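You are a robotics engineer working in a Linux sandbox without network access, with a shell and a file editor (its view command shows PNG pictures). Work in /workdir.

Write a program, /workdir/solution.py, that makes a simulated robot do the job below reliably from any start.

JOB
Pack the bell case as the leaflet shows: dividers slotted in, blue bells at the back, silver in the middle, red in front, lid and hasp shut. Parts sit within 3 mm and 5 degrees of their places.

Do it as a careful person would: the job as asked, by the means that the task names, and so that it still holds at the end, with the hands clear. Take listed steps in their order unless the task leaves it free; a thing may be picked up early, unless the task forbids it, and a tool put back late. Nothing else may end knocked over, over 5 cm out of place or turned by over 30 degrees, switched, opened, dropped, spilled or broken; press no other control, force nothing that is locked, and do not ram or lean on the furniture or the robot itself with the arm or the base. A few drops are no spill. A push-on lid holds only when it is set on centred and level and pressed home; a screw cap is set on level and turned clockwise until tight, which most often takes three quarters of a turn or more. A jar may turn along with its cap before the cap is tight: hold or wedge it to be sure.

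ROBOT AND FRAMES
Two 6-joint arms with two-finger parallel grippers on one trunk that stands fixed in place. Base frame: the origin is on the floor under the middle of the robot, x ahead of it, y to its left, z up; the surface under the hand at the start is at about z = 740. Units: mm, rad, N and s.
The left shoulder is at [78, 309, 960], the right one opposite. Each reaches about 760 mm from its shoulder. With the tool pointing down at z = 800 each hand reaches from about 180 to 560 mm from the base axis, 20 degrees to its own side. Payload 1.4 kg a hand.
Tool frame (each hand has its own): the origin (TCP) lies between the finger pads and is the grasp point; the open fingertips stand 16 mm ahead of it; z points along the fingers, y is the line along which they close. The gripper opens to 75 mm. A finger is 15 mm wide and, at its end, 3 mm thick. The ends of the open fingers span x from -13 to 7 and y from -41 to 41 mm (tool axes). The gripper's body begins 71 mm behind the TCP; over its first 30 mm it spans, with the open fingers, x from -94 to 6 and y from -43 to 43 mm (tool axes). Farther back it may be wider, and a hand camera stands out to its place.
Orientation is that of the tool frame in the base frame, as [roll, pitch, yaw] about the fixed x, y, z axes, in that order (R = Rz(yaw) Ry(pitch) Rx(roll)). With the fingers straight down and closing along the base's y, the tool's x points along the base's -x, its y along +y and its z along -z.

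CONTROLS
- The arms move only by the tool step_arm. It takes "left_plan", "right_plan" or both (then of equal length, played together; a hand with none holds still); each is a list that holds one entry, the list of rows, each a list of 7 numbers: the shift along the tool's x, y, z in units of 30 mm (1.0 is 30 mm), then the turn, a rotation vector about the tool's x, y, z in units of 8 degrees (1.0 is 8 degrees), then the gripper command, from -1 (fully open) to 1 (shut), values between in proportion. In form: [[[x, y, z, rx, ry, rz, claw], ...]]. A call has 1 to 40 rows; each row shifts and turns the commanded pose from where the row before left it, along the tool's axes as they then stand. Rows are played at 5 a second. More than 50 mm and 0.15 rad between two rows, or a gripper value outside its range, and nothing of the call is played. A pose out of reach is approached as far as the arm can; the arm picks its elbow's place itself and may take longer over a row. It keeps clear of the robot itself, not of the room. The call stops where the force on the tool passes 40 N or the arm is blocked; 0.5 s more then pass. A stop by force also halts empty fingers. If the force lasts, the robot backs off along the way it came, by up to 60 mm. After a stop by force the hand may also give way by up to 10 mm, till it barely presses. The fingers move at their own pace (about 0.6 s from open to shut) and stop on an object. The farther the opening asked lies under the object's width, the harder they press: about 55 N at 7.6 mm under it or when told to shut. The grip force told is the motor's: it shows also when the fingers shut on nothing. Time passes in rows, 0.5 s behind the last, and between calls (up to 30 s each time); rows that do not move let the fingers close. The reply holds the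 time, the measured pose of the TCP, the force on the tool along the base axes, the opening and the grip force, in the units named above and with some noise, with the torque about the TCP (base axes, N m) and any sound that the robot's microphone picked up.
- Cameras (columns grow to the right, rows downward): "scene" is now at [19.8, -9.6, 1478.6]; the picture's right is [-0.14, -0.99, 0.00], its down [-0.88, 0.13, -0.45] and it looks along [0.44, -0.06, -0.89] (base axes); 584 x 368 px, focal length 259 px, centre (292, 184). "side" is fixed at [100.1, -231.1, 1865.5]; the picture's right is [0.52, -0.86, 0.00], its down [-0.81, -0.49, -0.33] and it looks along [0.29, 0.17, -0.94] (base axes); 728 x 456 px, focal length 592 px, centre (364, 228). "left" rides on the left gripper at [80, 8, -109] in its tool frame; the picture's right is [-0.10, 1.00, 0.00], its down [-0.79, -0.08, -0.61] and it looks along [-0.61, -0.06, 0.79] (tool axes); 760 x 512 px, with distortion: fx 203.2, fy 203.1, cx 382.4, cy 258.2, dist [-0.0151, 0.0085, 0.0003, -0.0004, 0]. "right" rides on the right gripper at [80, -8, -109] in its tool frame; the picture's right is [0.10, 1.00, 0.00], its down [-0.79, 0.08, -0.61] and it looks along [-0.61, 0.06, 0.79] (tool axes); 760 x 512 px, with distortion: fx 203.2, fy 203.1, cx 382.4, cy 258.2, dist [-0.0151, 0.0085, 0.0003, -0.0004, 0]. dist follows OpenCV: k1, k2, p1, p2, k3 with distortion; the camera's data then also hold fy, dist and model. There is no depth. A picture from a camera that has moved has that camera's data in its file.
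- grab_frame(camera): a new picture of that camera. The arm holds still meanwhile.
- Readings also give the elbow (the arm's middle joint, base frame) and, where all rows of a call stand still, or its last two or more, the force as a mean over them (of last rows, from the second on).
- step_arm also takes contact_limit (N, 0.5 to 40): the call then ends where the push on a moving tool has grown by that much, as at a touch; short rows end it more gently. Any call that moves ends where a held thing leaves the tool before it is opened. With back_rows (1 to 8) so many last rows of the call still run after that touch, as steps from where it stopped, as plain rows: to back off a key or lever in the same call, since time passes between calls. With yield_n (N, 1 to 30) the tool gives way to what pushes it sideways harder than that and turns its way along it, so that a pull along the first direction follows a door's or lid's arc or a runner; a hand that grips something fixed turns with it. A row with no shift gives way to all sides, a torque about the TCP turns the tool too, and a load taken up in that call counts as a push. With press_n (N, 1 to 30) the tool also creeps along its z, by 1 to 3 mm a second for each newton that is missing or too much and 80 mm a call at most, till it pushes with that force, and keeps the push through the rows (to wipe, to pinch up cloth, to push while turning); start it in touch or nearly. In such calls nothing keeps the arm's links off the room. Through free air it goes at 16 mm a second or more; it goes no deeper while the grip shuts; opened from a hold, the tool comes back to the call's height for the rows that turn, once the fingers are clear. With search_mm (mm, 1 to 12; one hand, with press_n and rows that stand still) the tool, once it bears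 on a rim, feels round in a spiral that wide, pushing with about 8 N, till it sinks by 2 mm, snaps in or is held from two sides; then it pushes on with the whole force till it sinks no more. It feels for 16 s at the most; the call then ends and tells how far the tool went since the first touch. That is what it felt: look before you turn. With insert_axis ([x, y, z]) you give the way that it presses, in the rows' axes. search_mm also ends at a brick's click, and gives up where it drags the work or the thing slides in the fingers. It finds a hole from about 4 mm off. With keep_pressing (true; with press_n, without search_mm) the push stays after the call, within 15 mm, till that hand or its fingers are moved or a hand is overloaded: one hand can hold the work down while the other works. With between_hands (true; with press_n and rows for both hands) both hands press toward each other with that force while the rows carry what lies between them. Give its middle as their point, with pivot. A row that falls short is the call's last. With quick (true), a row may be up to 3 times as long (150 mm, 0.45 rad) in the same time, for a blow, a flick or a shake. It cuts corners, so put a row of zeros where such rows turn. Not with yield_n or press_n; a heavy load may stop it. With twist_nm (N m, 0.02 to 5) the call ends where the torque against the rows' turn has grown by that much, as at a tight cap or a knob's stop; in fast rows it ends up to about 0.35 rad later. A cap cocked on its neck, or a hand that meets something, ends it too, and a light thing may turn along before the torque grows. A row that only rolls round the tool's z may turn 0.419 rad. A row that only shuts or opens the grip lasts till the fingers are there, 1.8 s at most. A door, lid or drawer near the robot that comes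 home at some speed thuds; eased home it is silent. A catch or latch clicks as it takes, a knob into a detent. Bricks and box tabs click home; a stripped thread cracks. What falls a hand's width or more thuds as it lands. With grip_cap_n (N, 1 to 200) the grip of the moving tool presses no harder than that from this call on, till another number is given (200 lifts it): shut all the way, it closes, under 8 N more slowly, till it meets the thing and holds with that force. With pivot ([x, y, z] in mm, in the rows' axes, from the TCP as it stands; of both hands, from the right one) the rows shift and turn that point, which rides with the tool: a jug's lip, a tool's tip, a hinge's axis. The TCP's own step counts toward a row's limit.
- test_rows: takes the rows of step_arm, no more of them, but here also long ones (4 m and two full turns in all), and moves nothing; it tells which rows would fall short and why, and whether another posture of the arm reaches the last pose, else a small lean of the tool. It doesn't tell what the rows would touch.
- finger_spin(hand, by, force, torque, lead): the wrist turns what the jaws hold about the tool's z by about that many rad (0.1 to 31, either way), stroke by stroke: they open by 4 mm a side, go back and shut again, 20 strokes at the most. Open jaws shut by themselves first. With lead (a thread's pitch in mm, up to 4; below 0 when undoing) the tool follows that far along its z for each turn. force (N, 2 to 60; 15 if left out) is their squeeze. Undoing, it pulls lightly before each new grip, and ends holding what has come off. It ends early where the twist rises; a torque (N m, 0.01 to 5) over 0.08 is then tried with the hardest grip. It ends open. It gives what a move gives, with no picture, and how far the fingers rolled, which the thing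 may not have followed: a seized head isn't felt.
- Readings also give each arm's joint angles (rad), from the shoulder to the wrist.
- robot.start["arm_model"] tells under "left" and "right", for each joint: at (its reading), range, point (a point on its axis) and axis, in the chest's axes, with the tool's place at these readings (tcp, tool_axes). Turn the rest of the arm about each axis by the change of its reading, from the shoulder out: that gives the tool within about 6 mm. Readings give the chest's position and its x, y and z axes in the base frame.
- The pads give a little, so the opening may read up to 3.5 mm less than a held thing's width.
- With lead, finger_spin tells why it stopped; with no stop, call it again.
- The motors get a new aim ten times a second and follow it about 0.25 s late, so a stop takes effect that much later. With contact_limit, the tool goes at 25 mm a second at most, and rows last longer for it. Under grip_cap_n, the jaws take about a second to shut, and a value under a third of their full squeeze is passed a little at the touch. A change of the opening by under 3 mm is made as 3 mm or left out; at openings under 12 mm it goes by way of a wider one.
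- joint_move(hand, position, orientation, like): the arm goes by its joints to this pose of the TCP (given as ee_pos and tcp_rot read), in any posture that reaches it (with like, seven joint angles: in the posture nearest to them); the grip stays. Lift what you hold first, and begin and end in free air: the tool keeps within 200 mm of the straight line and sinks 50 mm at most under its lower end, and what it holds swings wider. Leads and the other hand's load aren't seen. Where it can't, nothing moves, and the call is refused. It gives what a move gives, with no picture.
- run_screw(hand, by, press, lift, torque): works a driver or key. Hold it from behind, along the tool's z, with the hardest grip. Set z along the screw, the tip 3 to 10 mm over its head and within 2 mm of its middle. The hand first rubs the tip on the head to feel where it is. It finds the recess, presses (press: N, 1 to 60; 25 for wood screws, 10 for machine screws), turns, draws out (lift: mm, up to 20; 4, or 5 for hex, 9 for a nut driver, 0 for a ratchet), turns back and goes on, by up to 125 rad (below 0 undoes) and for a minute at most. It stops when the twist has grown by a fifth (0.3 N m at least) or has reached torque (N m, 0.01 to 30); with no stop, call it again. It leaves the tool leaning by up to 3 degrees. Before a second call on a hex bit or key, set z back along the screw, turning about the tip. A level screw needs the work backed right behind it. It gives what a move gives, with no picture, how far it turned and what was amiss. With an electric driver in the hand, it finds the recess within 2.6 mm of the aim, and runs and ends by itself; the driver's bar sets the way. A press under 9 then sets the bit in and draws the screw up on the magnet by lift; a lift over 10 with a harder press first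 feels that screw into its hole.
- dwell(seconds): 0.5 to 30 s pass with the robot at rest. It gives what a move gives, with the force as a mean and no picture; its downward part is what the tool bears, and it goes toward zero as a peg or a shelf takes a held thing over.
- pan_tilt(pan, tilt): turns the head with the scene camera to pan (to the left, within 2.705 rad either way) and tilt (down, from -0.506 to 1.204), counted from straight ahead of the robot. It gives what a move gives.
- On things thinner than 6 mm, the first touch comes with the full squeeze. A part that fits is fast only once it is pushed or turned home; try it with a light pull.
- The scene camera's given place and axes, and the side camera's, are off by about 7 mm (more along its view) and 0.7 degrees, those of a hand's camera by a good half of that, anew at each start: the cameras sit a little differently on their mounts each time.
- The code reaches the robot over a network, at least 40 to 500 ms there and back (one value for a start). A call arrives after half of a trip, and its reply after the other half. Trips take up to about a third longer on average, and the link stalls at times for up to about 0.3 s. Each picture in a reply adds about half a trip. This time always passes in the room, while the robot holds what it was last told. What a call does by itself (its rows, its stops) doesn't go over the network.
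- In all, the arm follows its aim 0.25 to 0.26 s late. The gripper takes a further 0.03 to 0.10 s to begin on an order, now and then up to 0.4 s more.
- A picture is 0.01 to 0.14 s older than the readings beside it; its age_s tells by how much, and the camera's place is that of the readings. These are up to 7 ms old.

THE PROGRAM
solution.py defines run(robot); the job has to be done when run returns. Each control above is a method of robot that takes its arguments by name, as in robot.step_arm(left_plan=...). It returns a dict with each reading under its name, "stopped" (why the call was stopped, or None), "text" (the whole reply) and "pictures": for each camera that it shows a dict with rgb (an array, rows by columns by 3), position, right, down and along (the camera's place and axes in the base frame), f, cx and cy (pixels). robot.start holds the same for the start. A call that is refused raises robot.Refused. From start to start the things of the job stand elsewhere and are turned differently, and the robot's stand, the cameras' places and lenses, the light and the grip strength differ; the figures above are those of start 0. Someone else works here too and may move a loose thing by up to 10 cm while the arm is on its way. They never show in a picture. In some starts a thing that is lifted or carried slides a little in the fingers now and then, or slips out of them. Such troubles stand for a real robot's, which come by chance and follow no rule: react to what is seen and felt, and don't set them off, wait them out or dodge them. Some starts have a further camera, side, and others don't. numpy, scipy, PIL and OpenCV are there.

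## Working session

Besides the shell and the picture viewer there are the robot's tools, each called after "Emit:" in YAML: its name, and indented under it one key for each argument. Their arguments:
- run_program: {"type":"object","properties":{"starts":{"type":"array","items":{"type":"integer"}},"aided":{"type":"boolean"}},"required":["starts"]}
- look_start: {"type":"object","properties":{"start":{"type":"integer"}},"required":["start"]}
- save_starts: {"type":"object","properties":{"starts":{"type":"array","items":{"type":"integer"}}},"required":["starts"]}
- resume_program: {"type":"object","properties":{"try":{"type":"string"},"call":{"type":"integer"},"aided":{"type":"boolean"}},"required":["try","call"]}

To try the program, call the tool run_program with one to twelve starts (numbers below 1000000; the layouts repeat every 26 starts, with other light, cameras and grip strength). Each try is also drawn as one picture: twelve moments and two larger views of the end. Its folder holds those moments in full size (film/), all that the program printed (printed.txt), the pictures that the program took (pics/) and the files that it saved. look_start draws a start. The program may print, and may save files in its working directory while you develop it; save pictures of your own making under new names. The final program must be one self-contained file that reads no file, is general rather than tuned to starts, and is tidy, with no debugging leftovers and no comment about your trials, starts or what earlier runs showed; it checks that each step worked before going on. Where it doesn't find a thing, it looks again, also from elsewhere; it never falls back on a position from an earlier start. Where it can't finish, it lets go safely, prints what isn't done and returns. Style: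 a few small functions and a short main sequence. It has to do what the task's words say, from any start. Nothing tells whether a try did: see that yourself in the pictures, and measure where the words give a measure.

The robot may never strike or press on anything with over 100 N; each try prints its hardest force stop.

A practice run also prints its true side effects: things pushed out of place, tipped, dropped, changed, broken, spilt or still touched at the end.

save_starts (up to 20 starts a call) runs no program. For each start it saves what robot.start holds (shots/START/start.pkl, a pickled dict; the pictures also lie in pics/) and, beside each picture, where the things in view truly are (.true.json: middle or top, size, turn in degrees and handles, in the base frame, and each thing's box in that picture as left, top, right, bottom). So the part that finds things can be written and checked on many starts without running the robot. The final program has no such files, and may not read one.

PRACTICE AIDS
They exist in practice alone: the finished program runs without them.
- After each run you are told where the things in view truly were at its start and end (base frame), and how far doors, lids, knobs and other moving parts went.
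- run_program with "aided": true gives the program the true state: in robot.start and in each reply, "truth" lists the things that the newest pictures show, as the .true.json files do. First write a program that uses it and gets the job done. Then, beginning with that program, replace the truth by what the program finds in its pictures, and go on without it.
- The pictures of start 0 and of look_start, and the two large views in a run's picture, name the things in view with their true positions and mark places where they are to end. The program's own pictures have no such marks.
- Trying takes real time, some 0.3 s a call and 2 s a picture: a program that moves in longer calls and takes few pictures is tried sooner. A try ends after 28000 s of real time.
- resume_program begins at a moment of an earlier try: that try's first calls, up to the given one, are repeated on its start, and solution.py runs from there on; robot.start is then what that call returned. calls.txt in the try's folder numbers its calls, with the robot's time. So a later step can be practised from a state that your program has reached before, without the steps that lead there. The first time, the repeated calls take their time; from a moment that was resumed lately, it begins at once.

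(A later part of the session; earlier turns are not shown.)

```bash
cd /workdir; python3 -c "
import pickle,json,glob
for i in range(26):
    s=pickle.load(open(f'shots/{i}/start.pkl','rb'))
    th={}
    for f in glob.glob(f'shots/{i}/pics/*.true.json'):
        for t in json.load(open(f))['things']:
            th[(t['name'],tuple(t.get('centre',t.get('top',[]))))]=t
    print('---',i,list(s['pictures']),s['left_ee_pos'],s['right_ee_pos'],s['chest position'],s['head pan, tilt'])
    for k,t in th.items():
        if 'souvenir bell' in t['name'] and 'tray' not in t['name']:
            continue
        if 'size' not in t: print('   ',t); continue
        if t['name'].endswith('divider') and i>3: continue
        print('   ',t['name'],t['centre'],t['size'],t['yaw'],t['tilt'],t['foot_top_z'], [k for k in t if k not in ('name','centre','size','yaw','tilt','foot_top_z','box')])
    print('   ',set((tuple(t['size']),tuple(t['foot_top_z'])) for t in th.values() if 'souvenir bell' in t['name'] and 'tray' not in t['name']), [t['yaw'] for t in th.values() if 'souvenir bell' in t['name'] and 'tray' not in t['name']])
"
```

```text
--- 0 ['scene', 'right', 'left', 'side'] [278.0, 437.9, 969.1] [243.2, -484.4, 1012.1] [-0.1, -0.1, 960.0] [-0.143, 1.105]
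    bell case [443.0, 59.0, 768.0] [189.0, 179.0, 56.0] -86.0 0 [740.0, 796.0] []
    long divider [447.0, 333.0, 767.0] [171.0, 2.0, 42.0] -101.0 0 [746.0, 788.0] []
    short divider [368.0, 349.0, 767.0] [153.0, 2.0, 42.0] -101.0 180 [746.0, 788.0] []
    long divider [407.0, 341.0, 767.0] [171.0, 2.0, 42.0] -101.0 0 [746.0, 788.0] []
    short divider [329.0, 357.0, 767.0] [153.0, 2.0, 42.0] -101.0 180 [746.0, 788.0] []
    divider tray [388.0, 345.0, 753.0] [200.0, 180.0, 26.0] -101.0 0 [740.0, 766.0] []
    souvenir bell tray [388.0, -226.0, 747.0] [240.0, 240.0, 14.0] -87.0 0 [740.0, 754.0] []
    {((40.0, 42.0, 84.0), (746.0, 830.0))} [93.0, 93.0, 93.0, 93.0, 93.0, 93.0, -112.0, 93.0, 93.0]
--- 1 ['scene', 'right', 'left', 'side'] [298.5, 149.2, 1015.4] [310.1, -123.4, 968.9] [0.2, 0.0, 959.9] [0.279, 1.065]
    bell case [383.0, 168.0, 768.0] [189.0, 179.0, 56.0] -89.0 0 [740.0, 796.0] []
    long divider [413.0, 439.0, 767.0] [171.0, 2.0, 42.0] -86.0 0 [746.0, 788.0] []
    short divider [333.0, 433.0, 767.0] [153.0, 2.0, 42.0] -86.0 180 [746.0, 788.0] []
    long divider [373.0, 436.0, 767.0] [171.0, 2.0, 42.0] -86.0 0 [746.0, 788.0] []
    short divider [293.0, 430.0, 767.0] [153.0, 2.0, 42.0] -86.0 180 [746.0, 788.0] []
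    {'name': 'brass hasp', 'centre': [517.0, 170.0, 991.0], 'moves': 'turns', 'axis': [-0.02, 1.0, 0.0], 'pivot': [516.0, 170.0, 966.0], 'now': 80.0, 'shut_open': [0.0, 100.0]}
    souvenir bell tray [334.0, -135.0, 747.0] [240.0, 240.0, 14.0] -95.0 0 [740.0, 754.0] []
    {((40.0, 42.0, 84.0), (746.0, 830.0))} [85.0, 85.0, 85.0, 85.0, -96.0, 85.0, 85.0, 85.0, 85.0]
--- 2 ['scene', 'right', 'left', 'side'] [267.5, 56.5, 969.0] [317.8, -234.0, 969.3] [-0.1, 0.0, 960.0] [-0.201, 1.08]
    bell case [430.0, -28.0, 768.0] [189.0, 179.0, 56.0] -83.0 0 [740.0, 796.0] []
    long divider [462.0, 274.0, 767.0] [171.0, 2.0, 42.0] -80.0 0 [746.0, 788.0] []
    short divider [384.0, 261.0, 767.0] [153.0, 2.0, 42.0] -80.0 180 [746.0, 788.0] []
    long divider [423.0, 267.0, 767.0] [171.0, 2.0, 42.0] -80.0 0 [746.0, 788.0] []
    short divider [344.0, 254.0, 767.0] [153.0, 2.0, 42.0] -80.0 180 [746.0, 788.0] []
    souvenir bell tray [384.0, -289.0, 747.0] [240.0, 240.0, 14.0] -88.0 0 [740.0, 754.0] []
    {'name': 'brass hasp', 'centre': [563.0, -11.0, 991.0], 'moves': 'turns', 'axis': [-0.13, 0.99, 0.0], 'pivot': [562.0, -11.0, 966.0], 'now': 80.0, 'shut_open': [0.0, 100.0]}
    {((40.0, 42.0, 84.0), (746.0, 830.0))} [92.0, 92.0, 92.0, 92.0, 92.0, 92.0, 92.0, 92.0, 92.0]
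--- 3 ['scene', 'right', 'left', 'side'] [303.3, 139.6, 969.3] [274.2, -444.2, 993.7] [0.1, -0.1, 960.0] [0.202, 1.131]
    bell case [430.0, 127.0, 768.0] [189.0, 179.0, 56.0] -111.0 0 [740.0, 796.0] []
    long divider [465.0, 477.0, 767.0] [171.0, 2.0, 42.0] -55.0 0 [746.0, 788.0] []
    short divider [399.0, 432.0, 767.0] [153.0, 2.0, 42.0] -55.0 180 [746.0, 788.0] []
    long divider [432.0, 454.0, 767.0] [171.0, 2.0, 42.0] -55.0 0 [746.0, 788.0] []
    short divider [366.0, 409.0, 767.0] [153.0, 2.0, 42.0] -55.0 180 [746.0, 788.0] []
    {'name': 'brass hasp', 'centre': [554.0, 78.0, 991.0], 'moves': 'turns', 'axis': [0.37, 0.93, 0.0], 'pivot': [554.0, 78.0, 966.0], 'now': 80.0, 'shut_open': [0.0, 100.0]}
    {'name': 'bell case lid', 'centre': [558.0, 76.0, 877.0], 'handles': [[543.0, 29.0, 963.0]], 'moves': 'turns', 'axis': [0.37, 0.93, 0.0], 'pivot': [514.0, 94.0, 796.0], 'now': 100.0, 'shut_open': [0.0, 100.0], 'box': [325, 280, 413, 356]}
    {((40.0, 42.0, 84.0), (746.0, 830.0))} [90.0, 90.0, 90.0, 90.0, 90.0, 90.0, 90.0, 90.0, -149.0]
--- 4 ['scene', 'right', 'left', 'side'] [338.1, 204.1, 968.9] [280.7, -435.5, 966.9] [-0.1, -0.1, 959.9] [0.26, 0.92]
    bell case [503.0, 170.0, 768.0] [189.0, 179.0, 56.0] -83.0 0 [740.0, 796.0] []
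    {'name': 'brass hasp', 'centre': [636.0, 188.0, 991.0], 'moves': 'turns', 'axis': [-0.13, 0.99, 0.0], 'pivot': [635.0, 188.0, 966.0], 'now': 80.0, 'shut_open': [0.0, 100.0]}
    {'name': 'bell case lid', 'centre': [640.0, 188.0, 877.0], 'handles': [[649.0, 139.0, 963.0]], 'moves': 'turns', 'axis': [-0.13, 0.99, 0.0], 'pivot': [593.0, 182.0, 796.0], 'now': 100.0, 'shut_open': [0.0, 100.0], 'box': [347, 286, 446, 358]}
    {((40.0, 42.0, 84.0), (746.0, 830.0))} [86.0, 86.0, 86.0, 86.0, 86.0, 86.0, 86.0, 86.0, 86.0]
--- 5 ['scene', 'right', 'left', 'side'] [291.8, 166.6, 992.5] [274.3, -445.2, 966.3] [-0.1, -0.0, 960.0] [0.461, 0.967]
    bell case [477.0, 141.0, 768.0] [189.0, 179.0, 56.0] -79.0 0 [740.0, 796.0] []
    {'name': 'brass hasp', 'centre': [609.0, 168.0, 991.0], 'moves': 'turns', 'axis': [-0.2, 0.98, 0.0], 'pivot': [608.0, 168.0, 966.0], 'now': 80.0, 'shut_open': [0.0, 100.0]}
    {'name': 'bell case lid', 'centre': [613.0, 169.0, 877.0], 'handles': [[626.0, 121.0, 963.0]], 'moves': 'turns', 'axis': [-0.2, 0.98, 0.0], 'pivot': [567.0, 160.0, 796.0], 'now': 100.0, 'shut_open': [0.0, 100.0], 'box': [350, 294, 442, 356]}
    {((40.0, 42.0, 84.0), (746.0, 830.0))} [94.0, 94.0, 94.0, 94.0, 94.0, 94.0, 94.0, 94.0, 94.0]
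--- 6 ['scene', 'right', 'left', 'side'] [282.4, 431.6, 968.7] [338.9, -253.7, 969.6] [0.1, -0.1, 960.1] [-0.079, 1.058]
    bell case [450.0, 34.0, 768.0] [189.0, 179.0, 56.0] -98.0 0 [740.0, 796.0] []
    souvenir bell tray [435.0, -240.0, 747.0] [240.0, 240.0, 14.0] -90.0 0 [740.0, 754.0] []
    divider tray [466.0, 335.0, 753.0] [200.0, 180.0, 26.0] -92.0 0 [740.0, 766.0] []
    {((40.0, 42.0, 84.0), (746.0, 830.0))} [90.0, 90.0, 90.0, 90.0, 90.0, 90.0, 90.0, 90.0, 90.0]
--- 7 ['scene', 'right', 'left', 'side'] [299.6, 148.2, 969.7] [319.9, -92.9, 968.8] [-0.0, -0.1, 960.0] [0.358, 1.086]
    bell case [400.0, 127.0, 768.0] [189.0, 179.0, 56.0] -94.0 0 [740.0, 796.0] []
    souvenir bell tray [335.0, -140.0, 747.0] [240.0, 240.0, 14.0] -90.0 0 [740.0, 754.0] []
    {'name': 'brass hasp', 'centre': [534.0, 118.0, 991.0], 'moves': 'turns', 'axis': [0.06, 1.0, 0.0], 'pivot': [533.0, 118.0, 966.0], 'now': 80.0, 'shut_open': [0.0, 100.0]}
    {((40.0, 42.0, 84.0), (746.0, 830.0))} [90.0, 90.0, 90.0, 90.0, 90.0, 90.0, 90.0, 90.0, 90.0]
--- 8 ['scene', 'right', 'left', 'side'] [280.3, 434.5, 967.4] [241.0, -490.4, 968.7] [0.0, 0.1, 960.0] [-0.03, 1.019]
    bell case [461.0, 29.0, 768.0] [189.0, 179.0, 56.0] -99.0 0 [740.0, 796.0] []
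    divider tray [448.0, 326.0, 753.0] [200.0, 180.0, 26.0] -97.0 0 [740.0, 766.0] []
    souvenir bell tray [444.0, -222.0, 747.0] [240.0, 240.0, 14.0] -89.0 0 [740.0, 754.0] []
    {((40.0, 42.0, 84.0), (746.0, 830.0))} [91.0, 91.0, 91.0, 114.0, 91.0, 91.0, 91.0, 91.0, 91.0]
--- 9 ['scene', 'right', 'left', 'side'] [304.1, 135.7, 1007.0] [276.5, -439.9, 1007.8] [0.1, 0.2, 960.0] [-0.016, 0.892]
    bell case [423.0, 152.0, 768.0] [189.0, 179.0, 56.0] -89.0 0 [740.0, 796.0] []
    {'name': 'brass hasp', 'centre': [557.0, 154.0, 991.0], 'moves': 'turns', 'axis': [-0.02, 1.0, 0.0], 'pivot': [556.0, 154.0, 966.0], 'now': 80.0, 'shut_open': [0.0, 100.0]}
    {'name': 'bell case lid', 'centre': [561.0, 154.0, 877.0], 'handles': [[565.0, 104.0, 963.0]], 'moves': 'turns', 'axis': [-0.02, 1.0, 0.0], 'pivot': [514.0, 153.0, 796.0], 'now': 100.0, 'shut_open': [0.0, 100.0], 'box': [349, 274, 452, 370]}
    {((40.0, 42.0, 84.0), (746.0, 830.0))} [90.0, 90.0, 90.0, 90.0, 90.0, 90.0, 90.0, 90.0, 90.0]
--- 10 ['scene', 'right', 'left', 'side'] [294.3, 412.8, 968.7] [220.2, -505.7, 967.7] [-0.2, 0.1, 960.0] [0.099, 0.97]
    bell case [454.0, 16.0, 768.0] [189.0, 179.0, 56.0] -82.0 0 [740.0, 796.0] []
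    divider tray [460.0, 271.0, 753.0] [200.0, 180.0, 26.0] -108.0 0 [740.0, 766.0] []
    souvenir bell tray [435.0, -290.0, 747.0] [240.0, 240.0, 14.0] -90.0 0 [740.0, 754.0] []
    {((40.0, 42.0, 84.0), (746.0, 830.0))} [90.0, 90.0, 90.0, 90.0, 90.0, 90.0, 90.0, 90.0, 90.0]
--- 11 ['scene', 'right', 'left', 'side'] [269.8, 46.9, 969.5] [314.6, -239.6, 1015.6] [-0.1, -0.2, 960.0] [0.068, 1.052]
    bell case [455.0, 49.0, 768.0] [189.0, 179.0, 56.0] -111.0 0 [740.0, 796.0] []
    souvenir bell tray [391.0, -238.0, 747.0] [240.0, 240.0, 14.0] -89.0 0 [740.0, 754.0] []
    {'name': 'brass hasp', 'centre': [581.0, 2.0, 991.0], 'moves': 'turns', 'axis': [0.35, 0.94, 0.0], 'pivot': [580.0, 2.0, 966.0], 'now': 80.0, 'shut_open': [0.0, 100.0]}
    {((40.0, 42.0, 84.0), (746.0, 830.0))} [25.0, 91.0, 91.0, 91.0, 91.0, 91.0, -64.0, 91.0, 91.0]
--- 12 ['scene', 'right', 'left', 'side'] [306.3, 132.5, 1001.5] [272.1, -450.9, 967.2] [-0.2, -0.2, 960.1] [0.01, 0.894]
    bell case [506.0, 139.0, 768.0] [189.0, 179.0, 56.0] -76.0 0 [740.0, 796.0] []
    {'name': 'brass hasp', 'centre': [636.0, 173.0, 991.0], 'moves': 'turns', 'axis': [-0.25, 0.97, 0.0], 'pivot': [635.0, 172.0, 966.0], 'now': 80.0, 'shut_open': [0.0, 100.0]}
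    {'name': 'bell case lid', 'centre': [639.0, 174.0, 877.0], 'handles': [[655.0, 126.0, 963.0]], 'moves': 'turns', 'axis': [-0.25, 0.97, 0.0], 'pivot': [594.0, 162.0, 796.0], 'now': 100.0, 'shut_open': [0.0, 100.0], 'box': [377, 284, 452, 353]}
    {((40.0, 42.0, 84.0), (746.0, 830.0))} [90.0, 90.0, 90.0, 90.0, 90.0, 90.0, 90.0, 90.0, 90.0]
--- 13 ['scene', 'right', 'left', 'side'] [320.9, 93.9, 968.7] [240.5, -486.0, 967.8] [0.1, -0.0, 960.1] [-0.077, 1.098]
    bell case [477.0, 63.0, 768.0] [189.0, 179.0, 56.0] -91.0 0 [740.0, 796.0] []
    {'name': 'brass hasp', 'centre': [611.0, 60.0, 991.0], 'moves': 'turns', 'axis': [0.03, 1.0, 0.0], 'pivot': [610.0, 60.0, 966.0], 'now': 80.0, 'shut_open': [0.0, 100.0]}
    {'name': 'bell case lid', 'centre': [615.0, 60.0, 877.0], 'handles': [[617.0, 10.0, 963.0]], 'moves': 'turns', 'axis': [0.03, 1.0, 0.0], 'pivot': [568.0, 61.0, 796.0], 'now': 100.0, 'shut_open': [0.0, 100.0], 'box': [328, 297, 415, 360]}
    {((40.0, 42.0, 84.0), (746.0, 830.0))} [90.0, 90.0, 90.0, 90.0, 90.0, 90.0, 90.0, 49.0, 90.0]
--- 14 ['scene', 'right', 'left', 'side'] [272.9, 23.9, 969.8] [349.9, -313.2, 969.3] [0.1, -0.0, 959.9] [-0.138, 1.065]
    bell case [441.0, -25.0, 768.0] [189.0, 179.0, 56.0] -106.0 0 [740.0, 796.0] []
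    souvenir bell tray [392.0, -286.0, 747.0] [240.0, 240.0, 14.0] -85.0 0 [740.0, 754.0] []
    {'name': 'brass hasp', 'centre': [570.0, -62.0, 991.0], 'moves': 'turns', 'axis': [0.28, 0.96, 0.0], 'pivot': [569.0, -62.0, 966.0], 'now': 80.0, 'shut_open': [0.0, 100.0]}
    {((40.0, 42.0, 84.0), (746.0, 830.0))} [95.0, 95.0, 95.0, 95.0, 95.0, 95.0, 95.0, 95.0, 95.0]
--- 15 ['scene', 'right', 'left', 'side'] [305.4, 132.0, 969.4] [322.3, -89.0, 969.2] [0.2, -0.1, 960.0] [0.192, 1.093]
    bell case [426.0, 119.0, 768.0] [189.0, 179.0, 56.0] -85.0 0 [740.0, 796.0] []
    souvenir bell tray [381.0, -128.0, 747.0] [240.0, 240.0, 14.0] -90.0 0 [740.0, 754.0] []
    {'name': 'brass hasp', 'centre': [560.0, 130.0, 991.0], 'moves': 'turns', 'axis': [-0.08, 1.0, 0.0], 'pivot': [559.0, 130.0, 966.0], 'now': 80.0, 'shut_open': [0.0, 100.0]}
    {((40.0, 42.0, 84.0), (746.0, 830.0))} [90.0, 90.0, 90.0, 90.0, 90.0, 90.0, 90.0, 90.0, 90.0]
--- 16 ['scene', 'right', 'left', 'side'] [280.0, 434.6, 967.4] [240.6, -486.6, 1024.7] [0.0, 0.1, 960.2] [-0.103, 0.908]
    bell case [455.0, 61.0, 768.0] [189.0, 179.0, 56.0] -67.0 0 [740.0, 796.0] []
    divider tray [409.0, 337.0, 753.0] [200.0, 180.0, 26.0] -73.0 0 [740.0, 766.0] []
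    souvenir bell tray [385.0, -240.0, 747.0] [240.0, 240.0, 14.0] -90.0 0 [740.0, 754.0] []
    {((40.0, 42.0, 84.0), (746.0, 830.0))} [90.0, 90.0, 90.0, 90.0, 90.0, 90.0, 93.0, 90.0, 90.0]
--- 17 ['scene', 'right', 'left', 'side'] [341.6, 197.3, 969.4] [275.6, -446.8, 967.0] [0.0, 0.0, 959.9] [0.136, 1.056]
    bell case [447.0, 153.0, 768.0] [189.0, 179.0, 56.0] -90.0 0 [740.0, 796.0] []
    {'name': 'brass hasp', 'centre': [582.0, 154.0, 991.0], 'moves': 'turns', 'axis': [0.0, 1.0, 0.0], 'pivot': [581.0, 154.0, 966.0], 'now': 80.0, 'shut_open': [0.0, 100.0]}
    {'name': 'bell case lid', 'centre': [585.0, 154.0, 877.0], 'handles': [[588.0, 104.0, 963.0]], 'moves': 'turns', 'axis': [0.0, 1.0, 0.0], 'pivot': [539.0, 154.0, 796.0], 'now': 100.0, 'shut_open': [0.0, 100.0], 'box': [337, 279, 421, 354]}
    {((40.0, 42.0, 84.0), (746.0, 830.0))} [87.0, 87.0, 87.0, 87.0, 87.0, 87.0, 87.0, 87.0, 87.0]
--- 18 ['scene', 'right', 'left', 'side'] [301.6, 145.1, 1024.5] [261.5, -466.8, 967.5] [-0.1, 0.3, 960.0] [0.094, 1.051]
    bell case [476.0, 93.0, 768.0] [189.0, 179.0, 56.0] -77.0 0 [740.0, 796.0] []
    {'name': 'brass hasp', 'centre': [607.0, 122.0, 991.0], 'moves': 'turns', 'axis': [-0.22, 0.98, 0.0], 'pivot': [606.0, 122.0, 966.0], 'now': 80.0, 'shut_open': [0.0, 100.0]}
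    {'name': 'bell case lid', 'centre': [611.0, 123.0, 877.0], 'handles': [[624.0, 75.0, 963.0]], 'moves': 'turns', 'axis': [-0.22, 0.98, 0.0], 'pivot': [565.0, 113.0, 796.0], 'now': 100.0, 'shut_open': [0.0, 100.0], 'box': [335, 277, 432, 369]}
    {((40.0, 42.0, 84.0), (746.0, 830.0))} [88.0, 88.0, 88.0, 88.0, 88.0, 88.0, 88.0, 88.0, 88.0]
--- 19 ['scene', 'right', 'left', 'side'] [337.5, 201.9, 969.7] [273.9, -445.4, 1013.0] [0.0, -0.2, 959.9] [0.291, 1.115]
    bell case [458.0, 164.0, 768.0] [189.0, 179.0, 56.0] -94.0 0 [740.0, 796.0] []
    {'name': 'brass hasp', 'centre': [592.0, 154.0, 991.0], 'moves': 'turns', 'axis': [0.07, 1.0, 0.0], 'pivot': [591.0, 154.0, 966.0], 'now': 80.0, 'shut_open': [0.0, 100.0]}
    {'name': 'bell case lid', 'centre': [596.0, 154.0, 877.0], 'handles': [[595.0, 104.0, 963.0]], 'moves': 'turns', 'axis': [0.07, 1.0, 0.0], 'pivot': [549.0, 157.0, 796.0], 'now': 100.0, 'shut_open': [0.0, 100.0], 'box': [334, 278, 437, 376]}
    {((40.0, 42.0, 84.0), (746.0, 830.0))} [173.0, 90.0, 90.0, 90.0, 90.0, 90.0, -28.0, 90.0, 90.0]
--- 20 ['scene', 'right', 'left', 'side'] [273.4, 12.2, 970.2] [298.0, -289.1, 969.1] [0.0, -0.1, 960.0] [-0.147, 1.04]
    bell case [408.0, -9.0, 768.0] [189.0, 179.0, 56.0] -110.0 0 [740.0, 796.0] []
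    souvenir bell tray [385.0, -290.0, 747.0] [240.0, 240.0, 14.0] -90.0 0 [740.0, 754.0] []
    {'name': 'brass hasp', 'centre': [534.0, -55.0, 991.0], 'moves': 'turns', 'axis': [0.34, 0.94, 0.0], 'pivot': [533.0, -55.0, 966.0], 'now': 80.0, 'shut_open': [0.0, 100.0]}
    {((40.0, 42.0, 84.0), (746.0, 830.0))} [90.0, 90.0, 90.0, 90.0, 90.0, 90.0, 90.0, 90.0, 90.0]
--- 21 ['scene', 'right', 'left', 'side'] [343.2, 196.1, 968.9] [298.7, -147.2, 1007.4] [-0.0, 0.2, 959.8] [0.288, 1.15]
    bell case [348.0, 119.0, 768.0] [189.0, 179.0, 56.0] -89.0 0 [740.0, 796.0] []
    {'name': 'brass hasp', 'centre': [482.0, 121.0, 991.0], 'moves': 'turns', 'axis': [-0.02, 1.0, 0.0], 'pivot': [482.0, 121.0, 966.0], 'now': 80.0, 'shut_open': [0.0, 100.0]}
    {'name': 'bell case lid', 'centre': [486.0, 121.0, 877.0], 'handles': [[490.0, 72.0, 963.0]], 'moves': 'turns', 'axis': [-0.02, 1.0, 0.0], 'pivot': [439.0, 120.0, 796.0], 'now': 100.0, 'shut_open': [0.0, 100.0], 'box': [258, 232, 414, 361]}
    {((40.0, 42.0, 84.0), (746.0, 830.0))} [91.0, 91.0, 91.0, 91.0, 91.0, 91.0, 91.0, 91.0, 91.0]
--- 22 ['scene', 'right', 'left', 'side'] [271.9, 28.6, 969.7] [318.3, -234.5, 969.5] [0.1, -0.2, 960.0] [-0.112, 1.058]
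    bell case [412.0, -24.0, 768.0] [189.0, 179.0, 56.0] -93.0 0 [740.0, 796.0] []
    souvenir bell tray [385.0, -290.0, 747.0] [240.0, 240.0, 14.0] -90.0 0 [740.0, 754.0] []
    {'name': 'brass hasp', 'centre': [546.0, -30.0, 991.0], 'moves': 'turns', 'axis': [0.05, 1.0, 0.0], 'pivot': [546.0, -30.0, 966.0], 'now': 80.0, 'shut_open': [0.0, 100.0]}
    {((40.0, 42.0, 84.0), (746.0, 830.0))} [90.0, 90.0, 90.0, 90.0, 90.0, 90.0, 90.0, 90.0, 90.0]
--- 23 ['scene', 'right', 'left', 'side'] [316.2, 109.6, 968.8] [344.1, -193.7, 969.4] [-0.1, 0.1, 960.0] [0.286, 1.147]
    bell case [403.0, 73.0, 768.0] [189.0, 179.0, 56.0] -79.0 0 [740.0, 796.0] []
    {'name': 'brass hasp', 'centre': [534.0, 99.0, 991.0], 'moves': 'turns', 'axis': [-0.19, 0.98, 0.0], 'pivot': [534.0, 99.0, 966.0], 'now': 80.0, 'shut_open': [0.0, 100.0]}
    souvenir bell tray [341.0, -193.0, 747.0] [240.0, 240.0, 14.0] -90.0 0 [740.0, 754.0] []
    {((40.0, 42.0, 84.0), (746.0, 830.0))} [90.0, 90.0, 90.0, 90.0, -29.0, 90.0, 90.0, 90.0, 90.0]
--- 24 ['scene', 'right', 'left', 'side'] [321.3, 229.9, 969.2] [265.4, -66.0, 969.1] [-0.0, -0.0, 959.7] [0.339, 1.108]
    bell case [396.0, 193.0, 768.0] [189.0, 179.0, 56.0] -114.0 0 [740.0, 796.0] []
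    {'name': 'brass hasp', 'centre': [519.0, 139.0, 991.0], 'moves': 'turns', 'axis': [0.4, 0.92, 0.0], 'pivot': [519.0, 139.0, 966.0], 'now': 80.0, 'shut_open': [0.0, 100.0]}
    souvenir bell tray [346.0, -77.0, 747.0] [240.0, 240.0, 14.0] -89.0 0 [740.0, 754.0] []
    {((40.0, 42.0, 84.0), (746.0, 830.0))} [91.0, 91.0, 91.0, 91.0, 91.0, 91.0, 91.0, 91.0, 91.0]
--- 25 ['scene', 'right', 'left', 'side'] [309.2, 122.2, 969.2] [327.7, -219.9, 998.7] [-0.1, 0.0, 959.9] [0.007, 1.073]
    bell case [437.0, 84.0, 768.0] [189.0, 179.0, 56.0] -89.0 0 [740.0, 796.0] []
    souvenir bell tray [394.0, -232.0, 747.0] [240.0, 240.0, 14.0] -89.0 0 [740.0, 754.0] []
    {'name': 'brass hasp', 'centre': [571.0, 87.0, 991.0], 'moves': 'turns', 'axis': [-0.02, 1.0, 0.0], 'pivot': [571.0, 87.0, 966.0], 'now': 80.0, 'shut_open': [0.0, 100.0]}
    {((40.0, 42.0, 84.0), (746.0, 830.0))} [91.0, 91.0, 91.0, 91.0, 91.0, 91.0, 91.0, 91.0, 91.0]
```

View /workdir/v/m0.png

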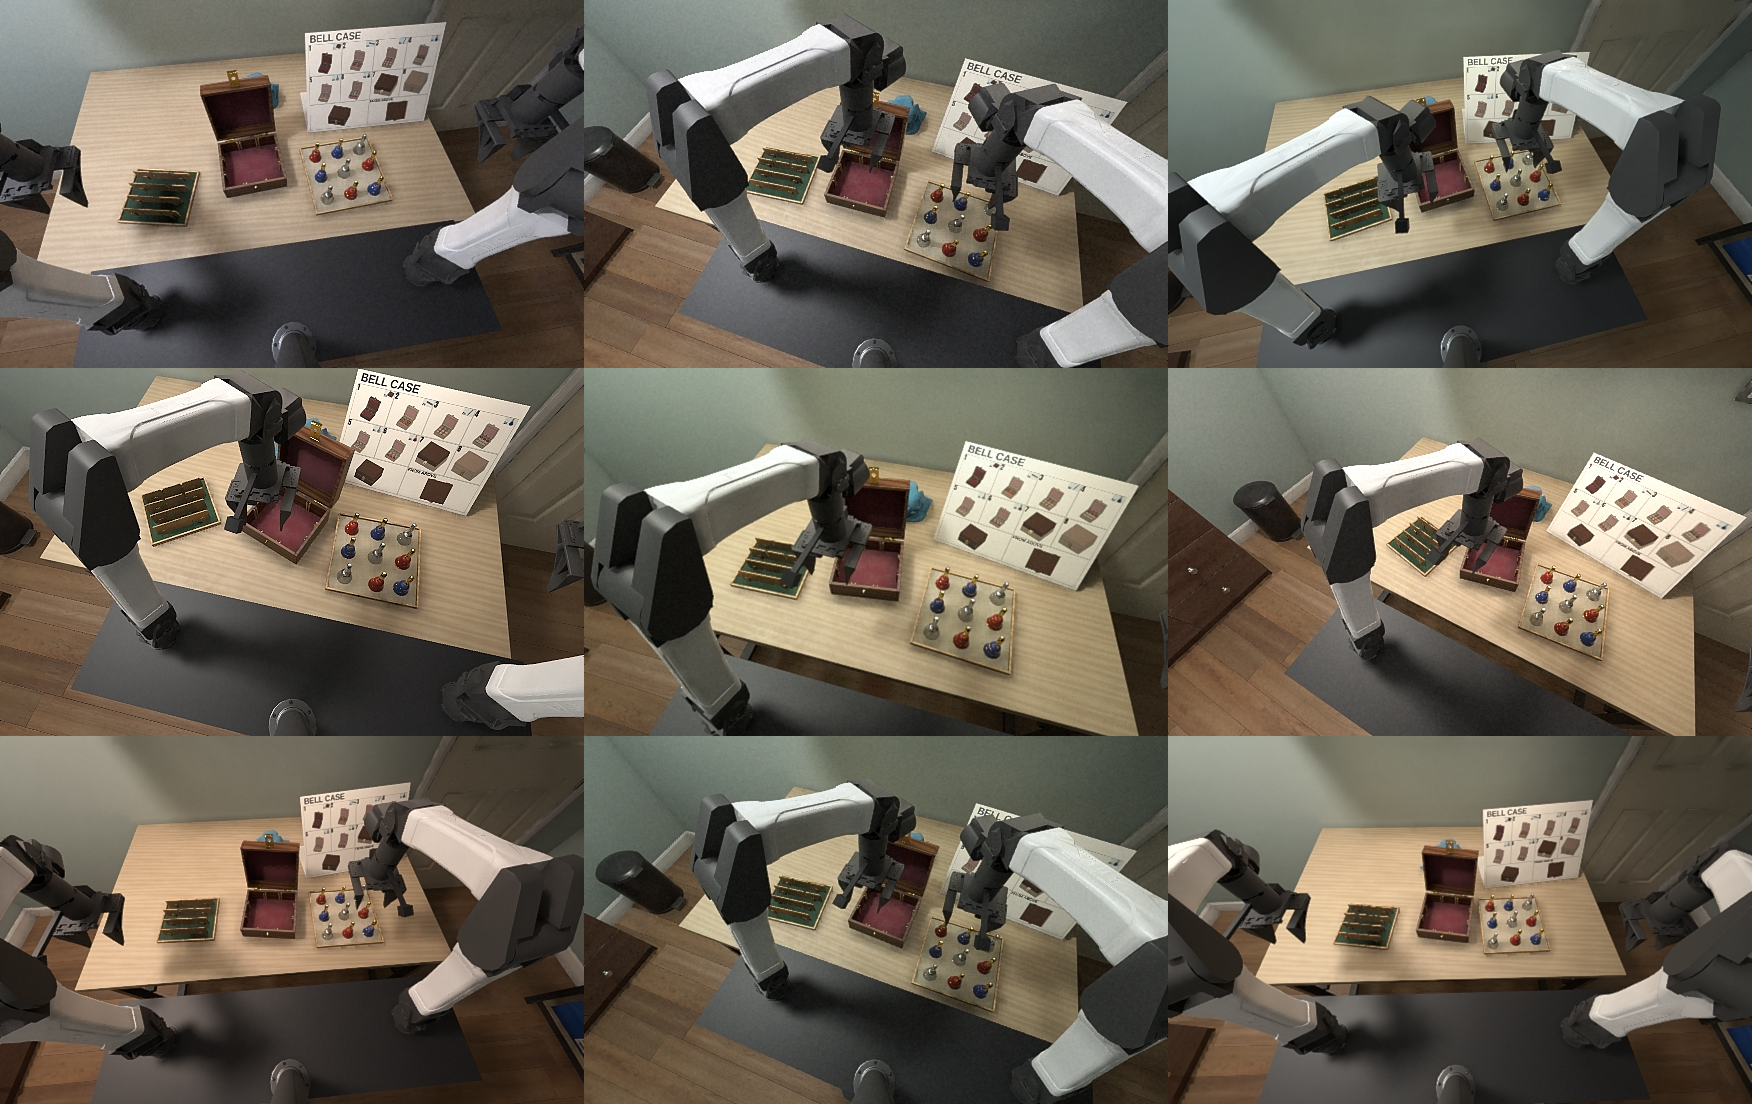

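View /workdir/v/m1.png

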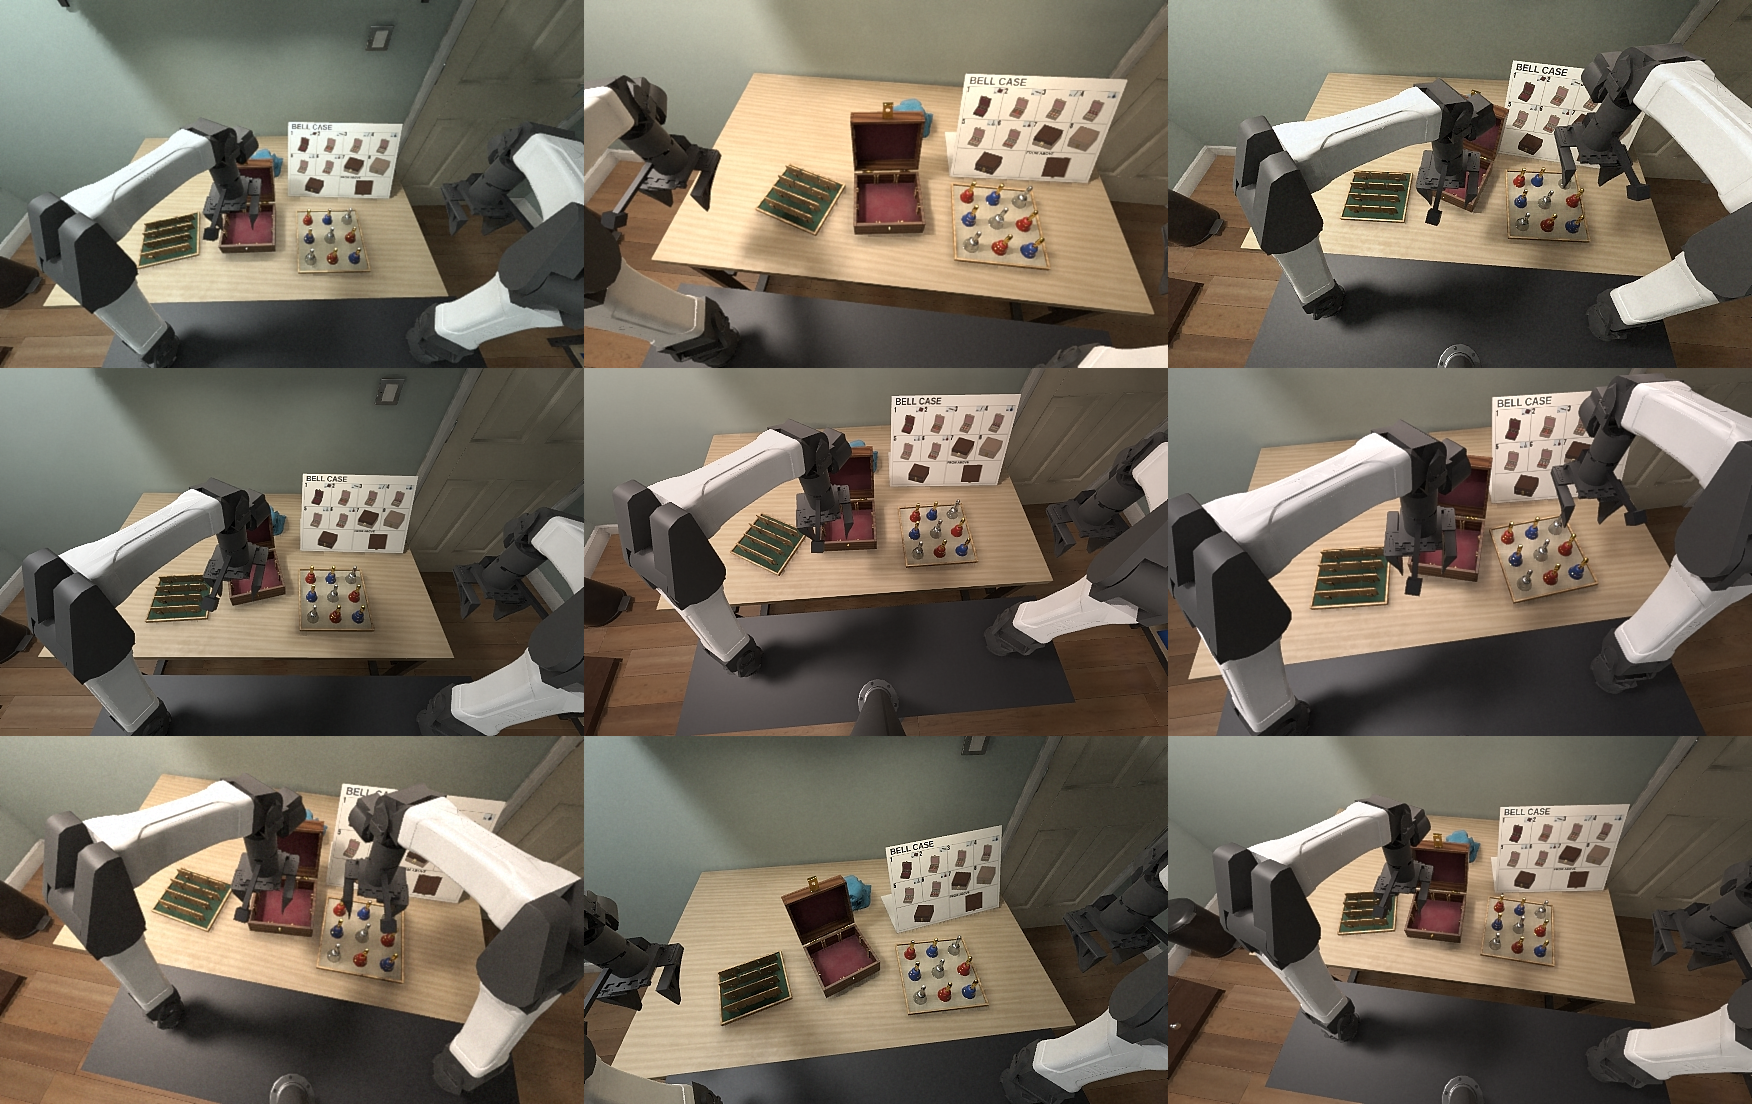

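View /workdir/v/m2.png

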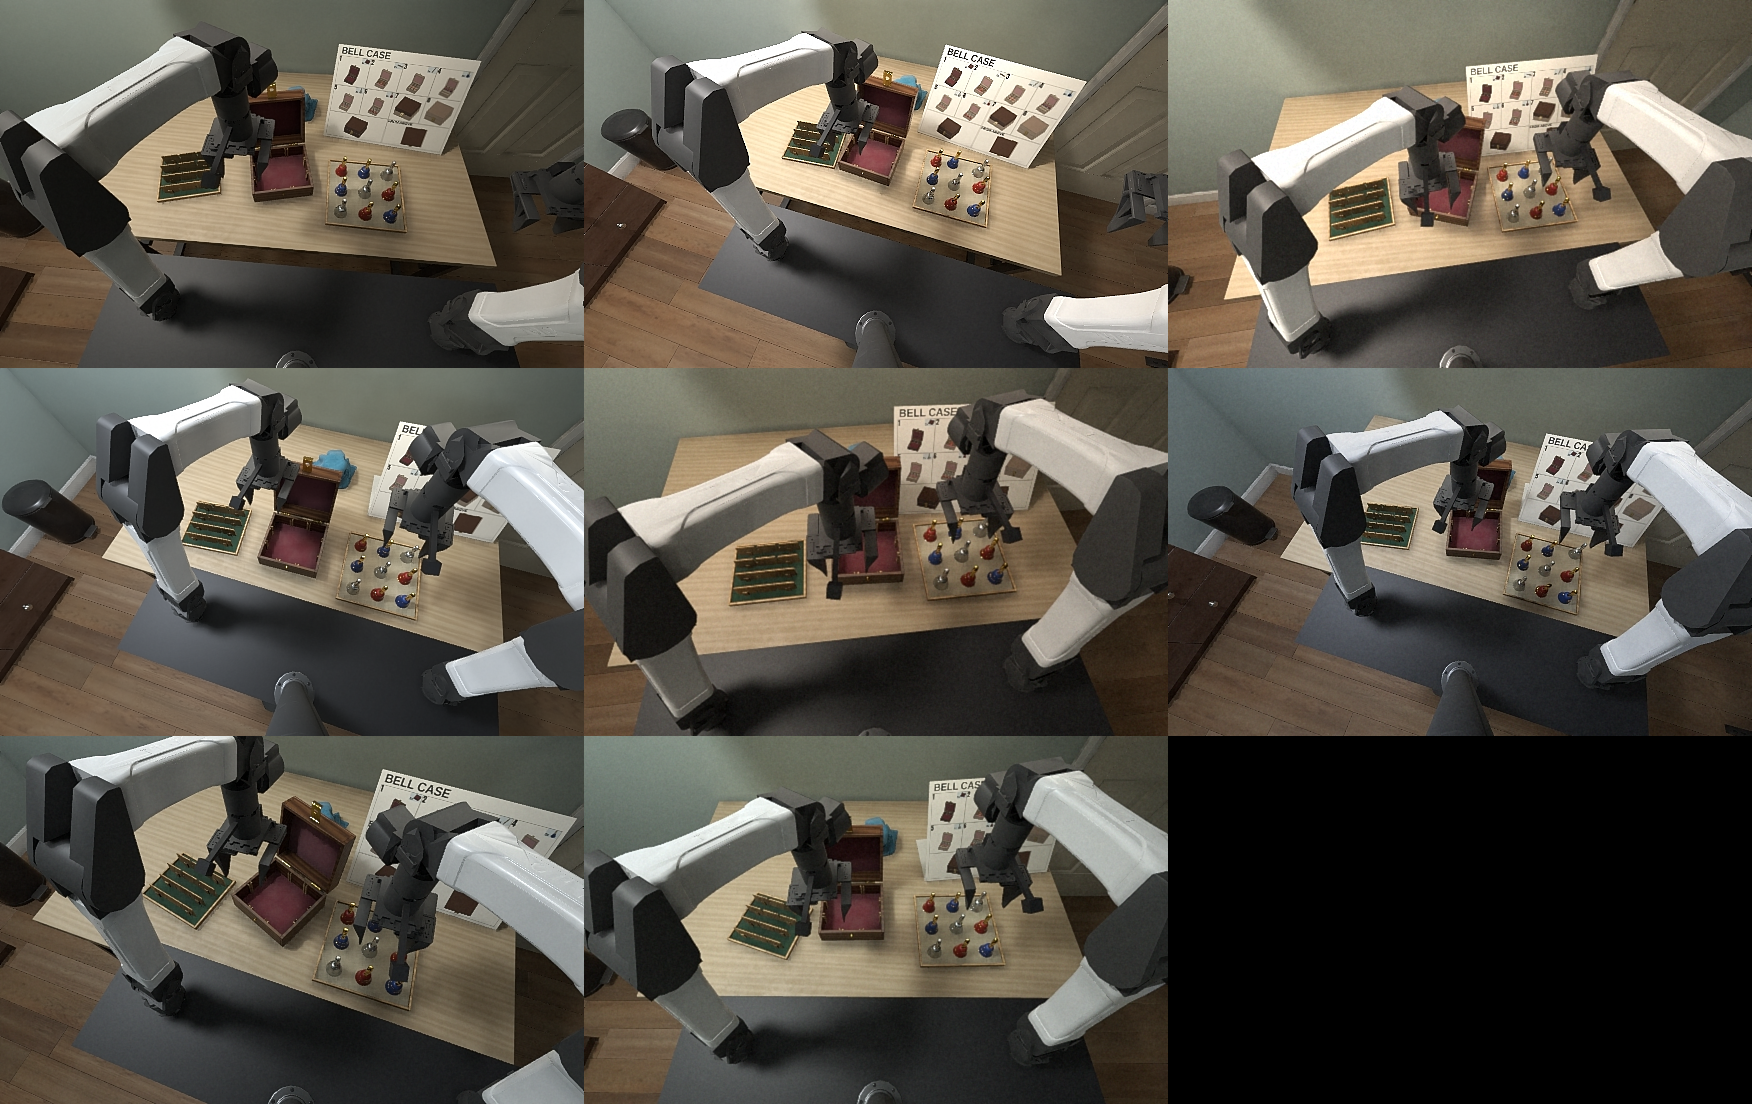

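```bash
cd /workdir; python3 -c "
from PIL import Image
im=Image.open('shots/0/pics/000_side.png')
im.crop((430,60,728,330)).resize((298*5,270*5),Image.LANCZOS).save('v/a.png')
im.crop((120,50,440,280)).resize((320*5,230*5),Image.LANCZOS).save('v/b.png')
"
```

```text
(no output)
```

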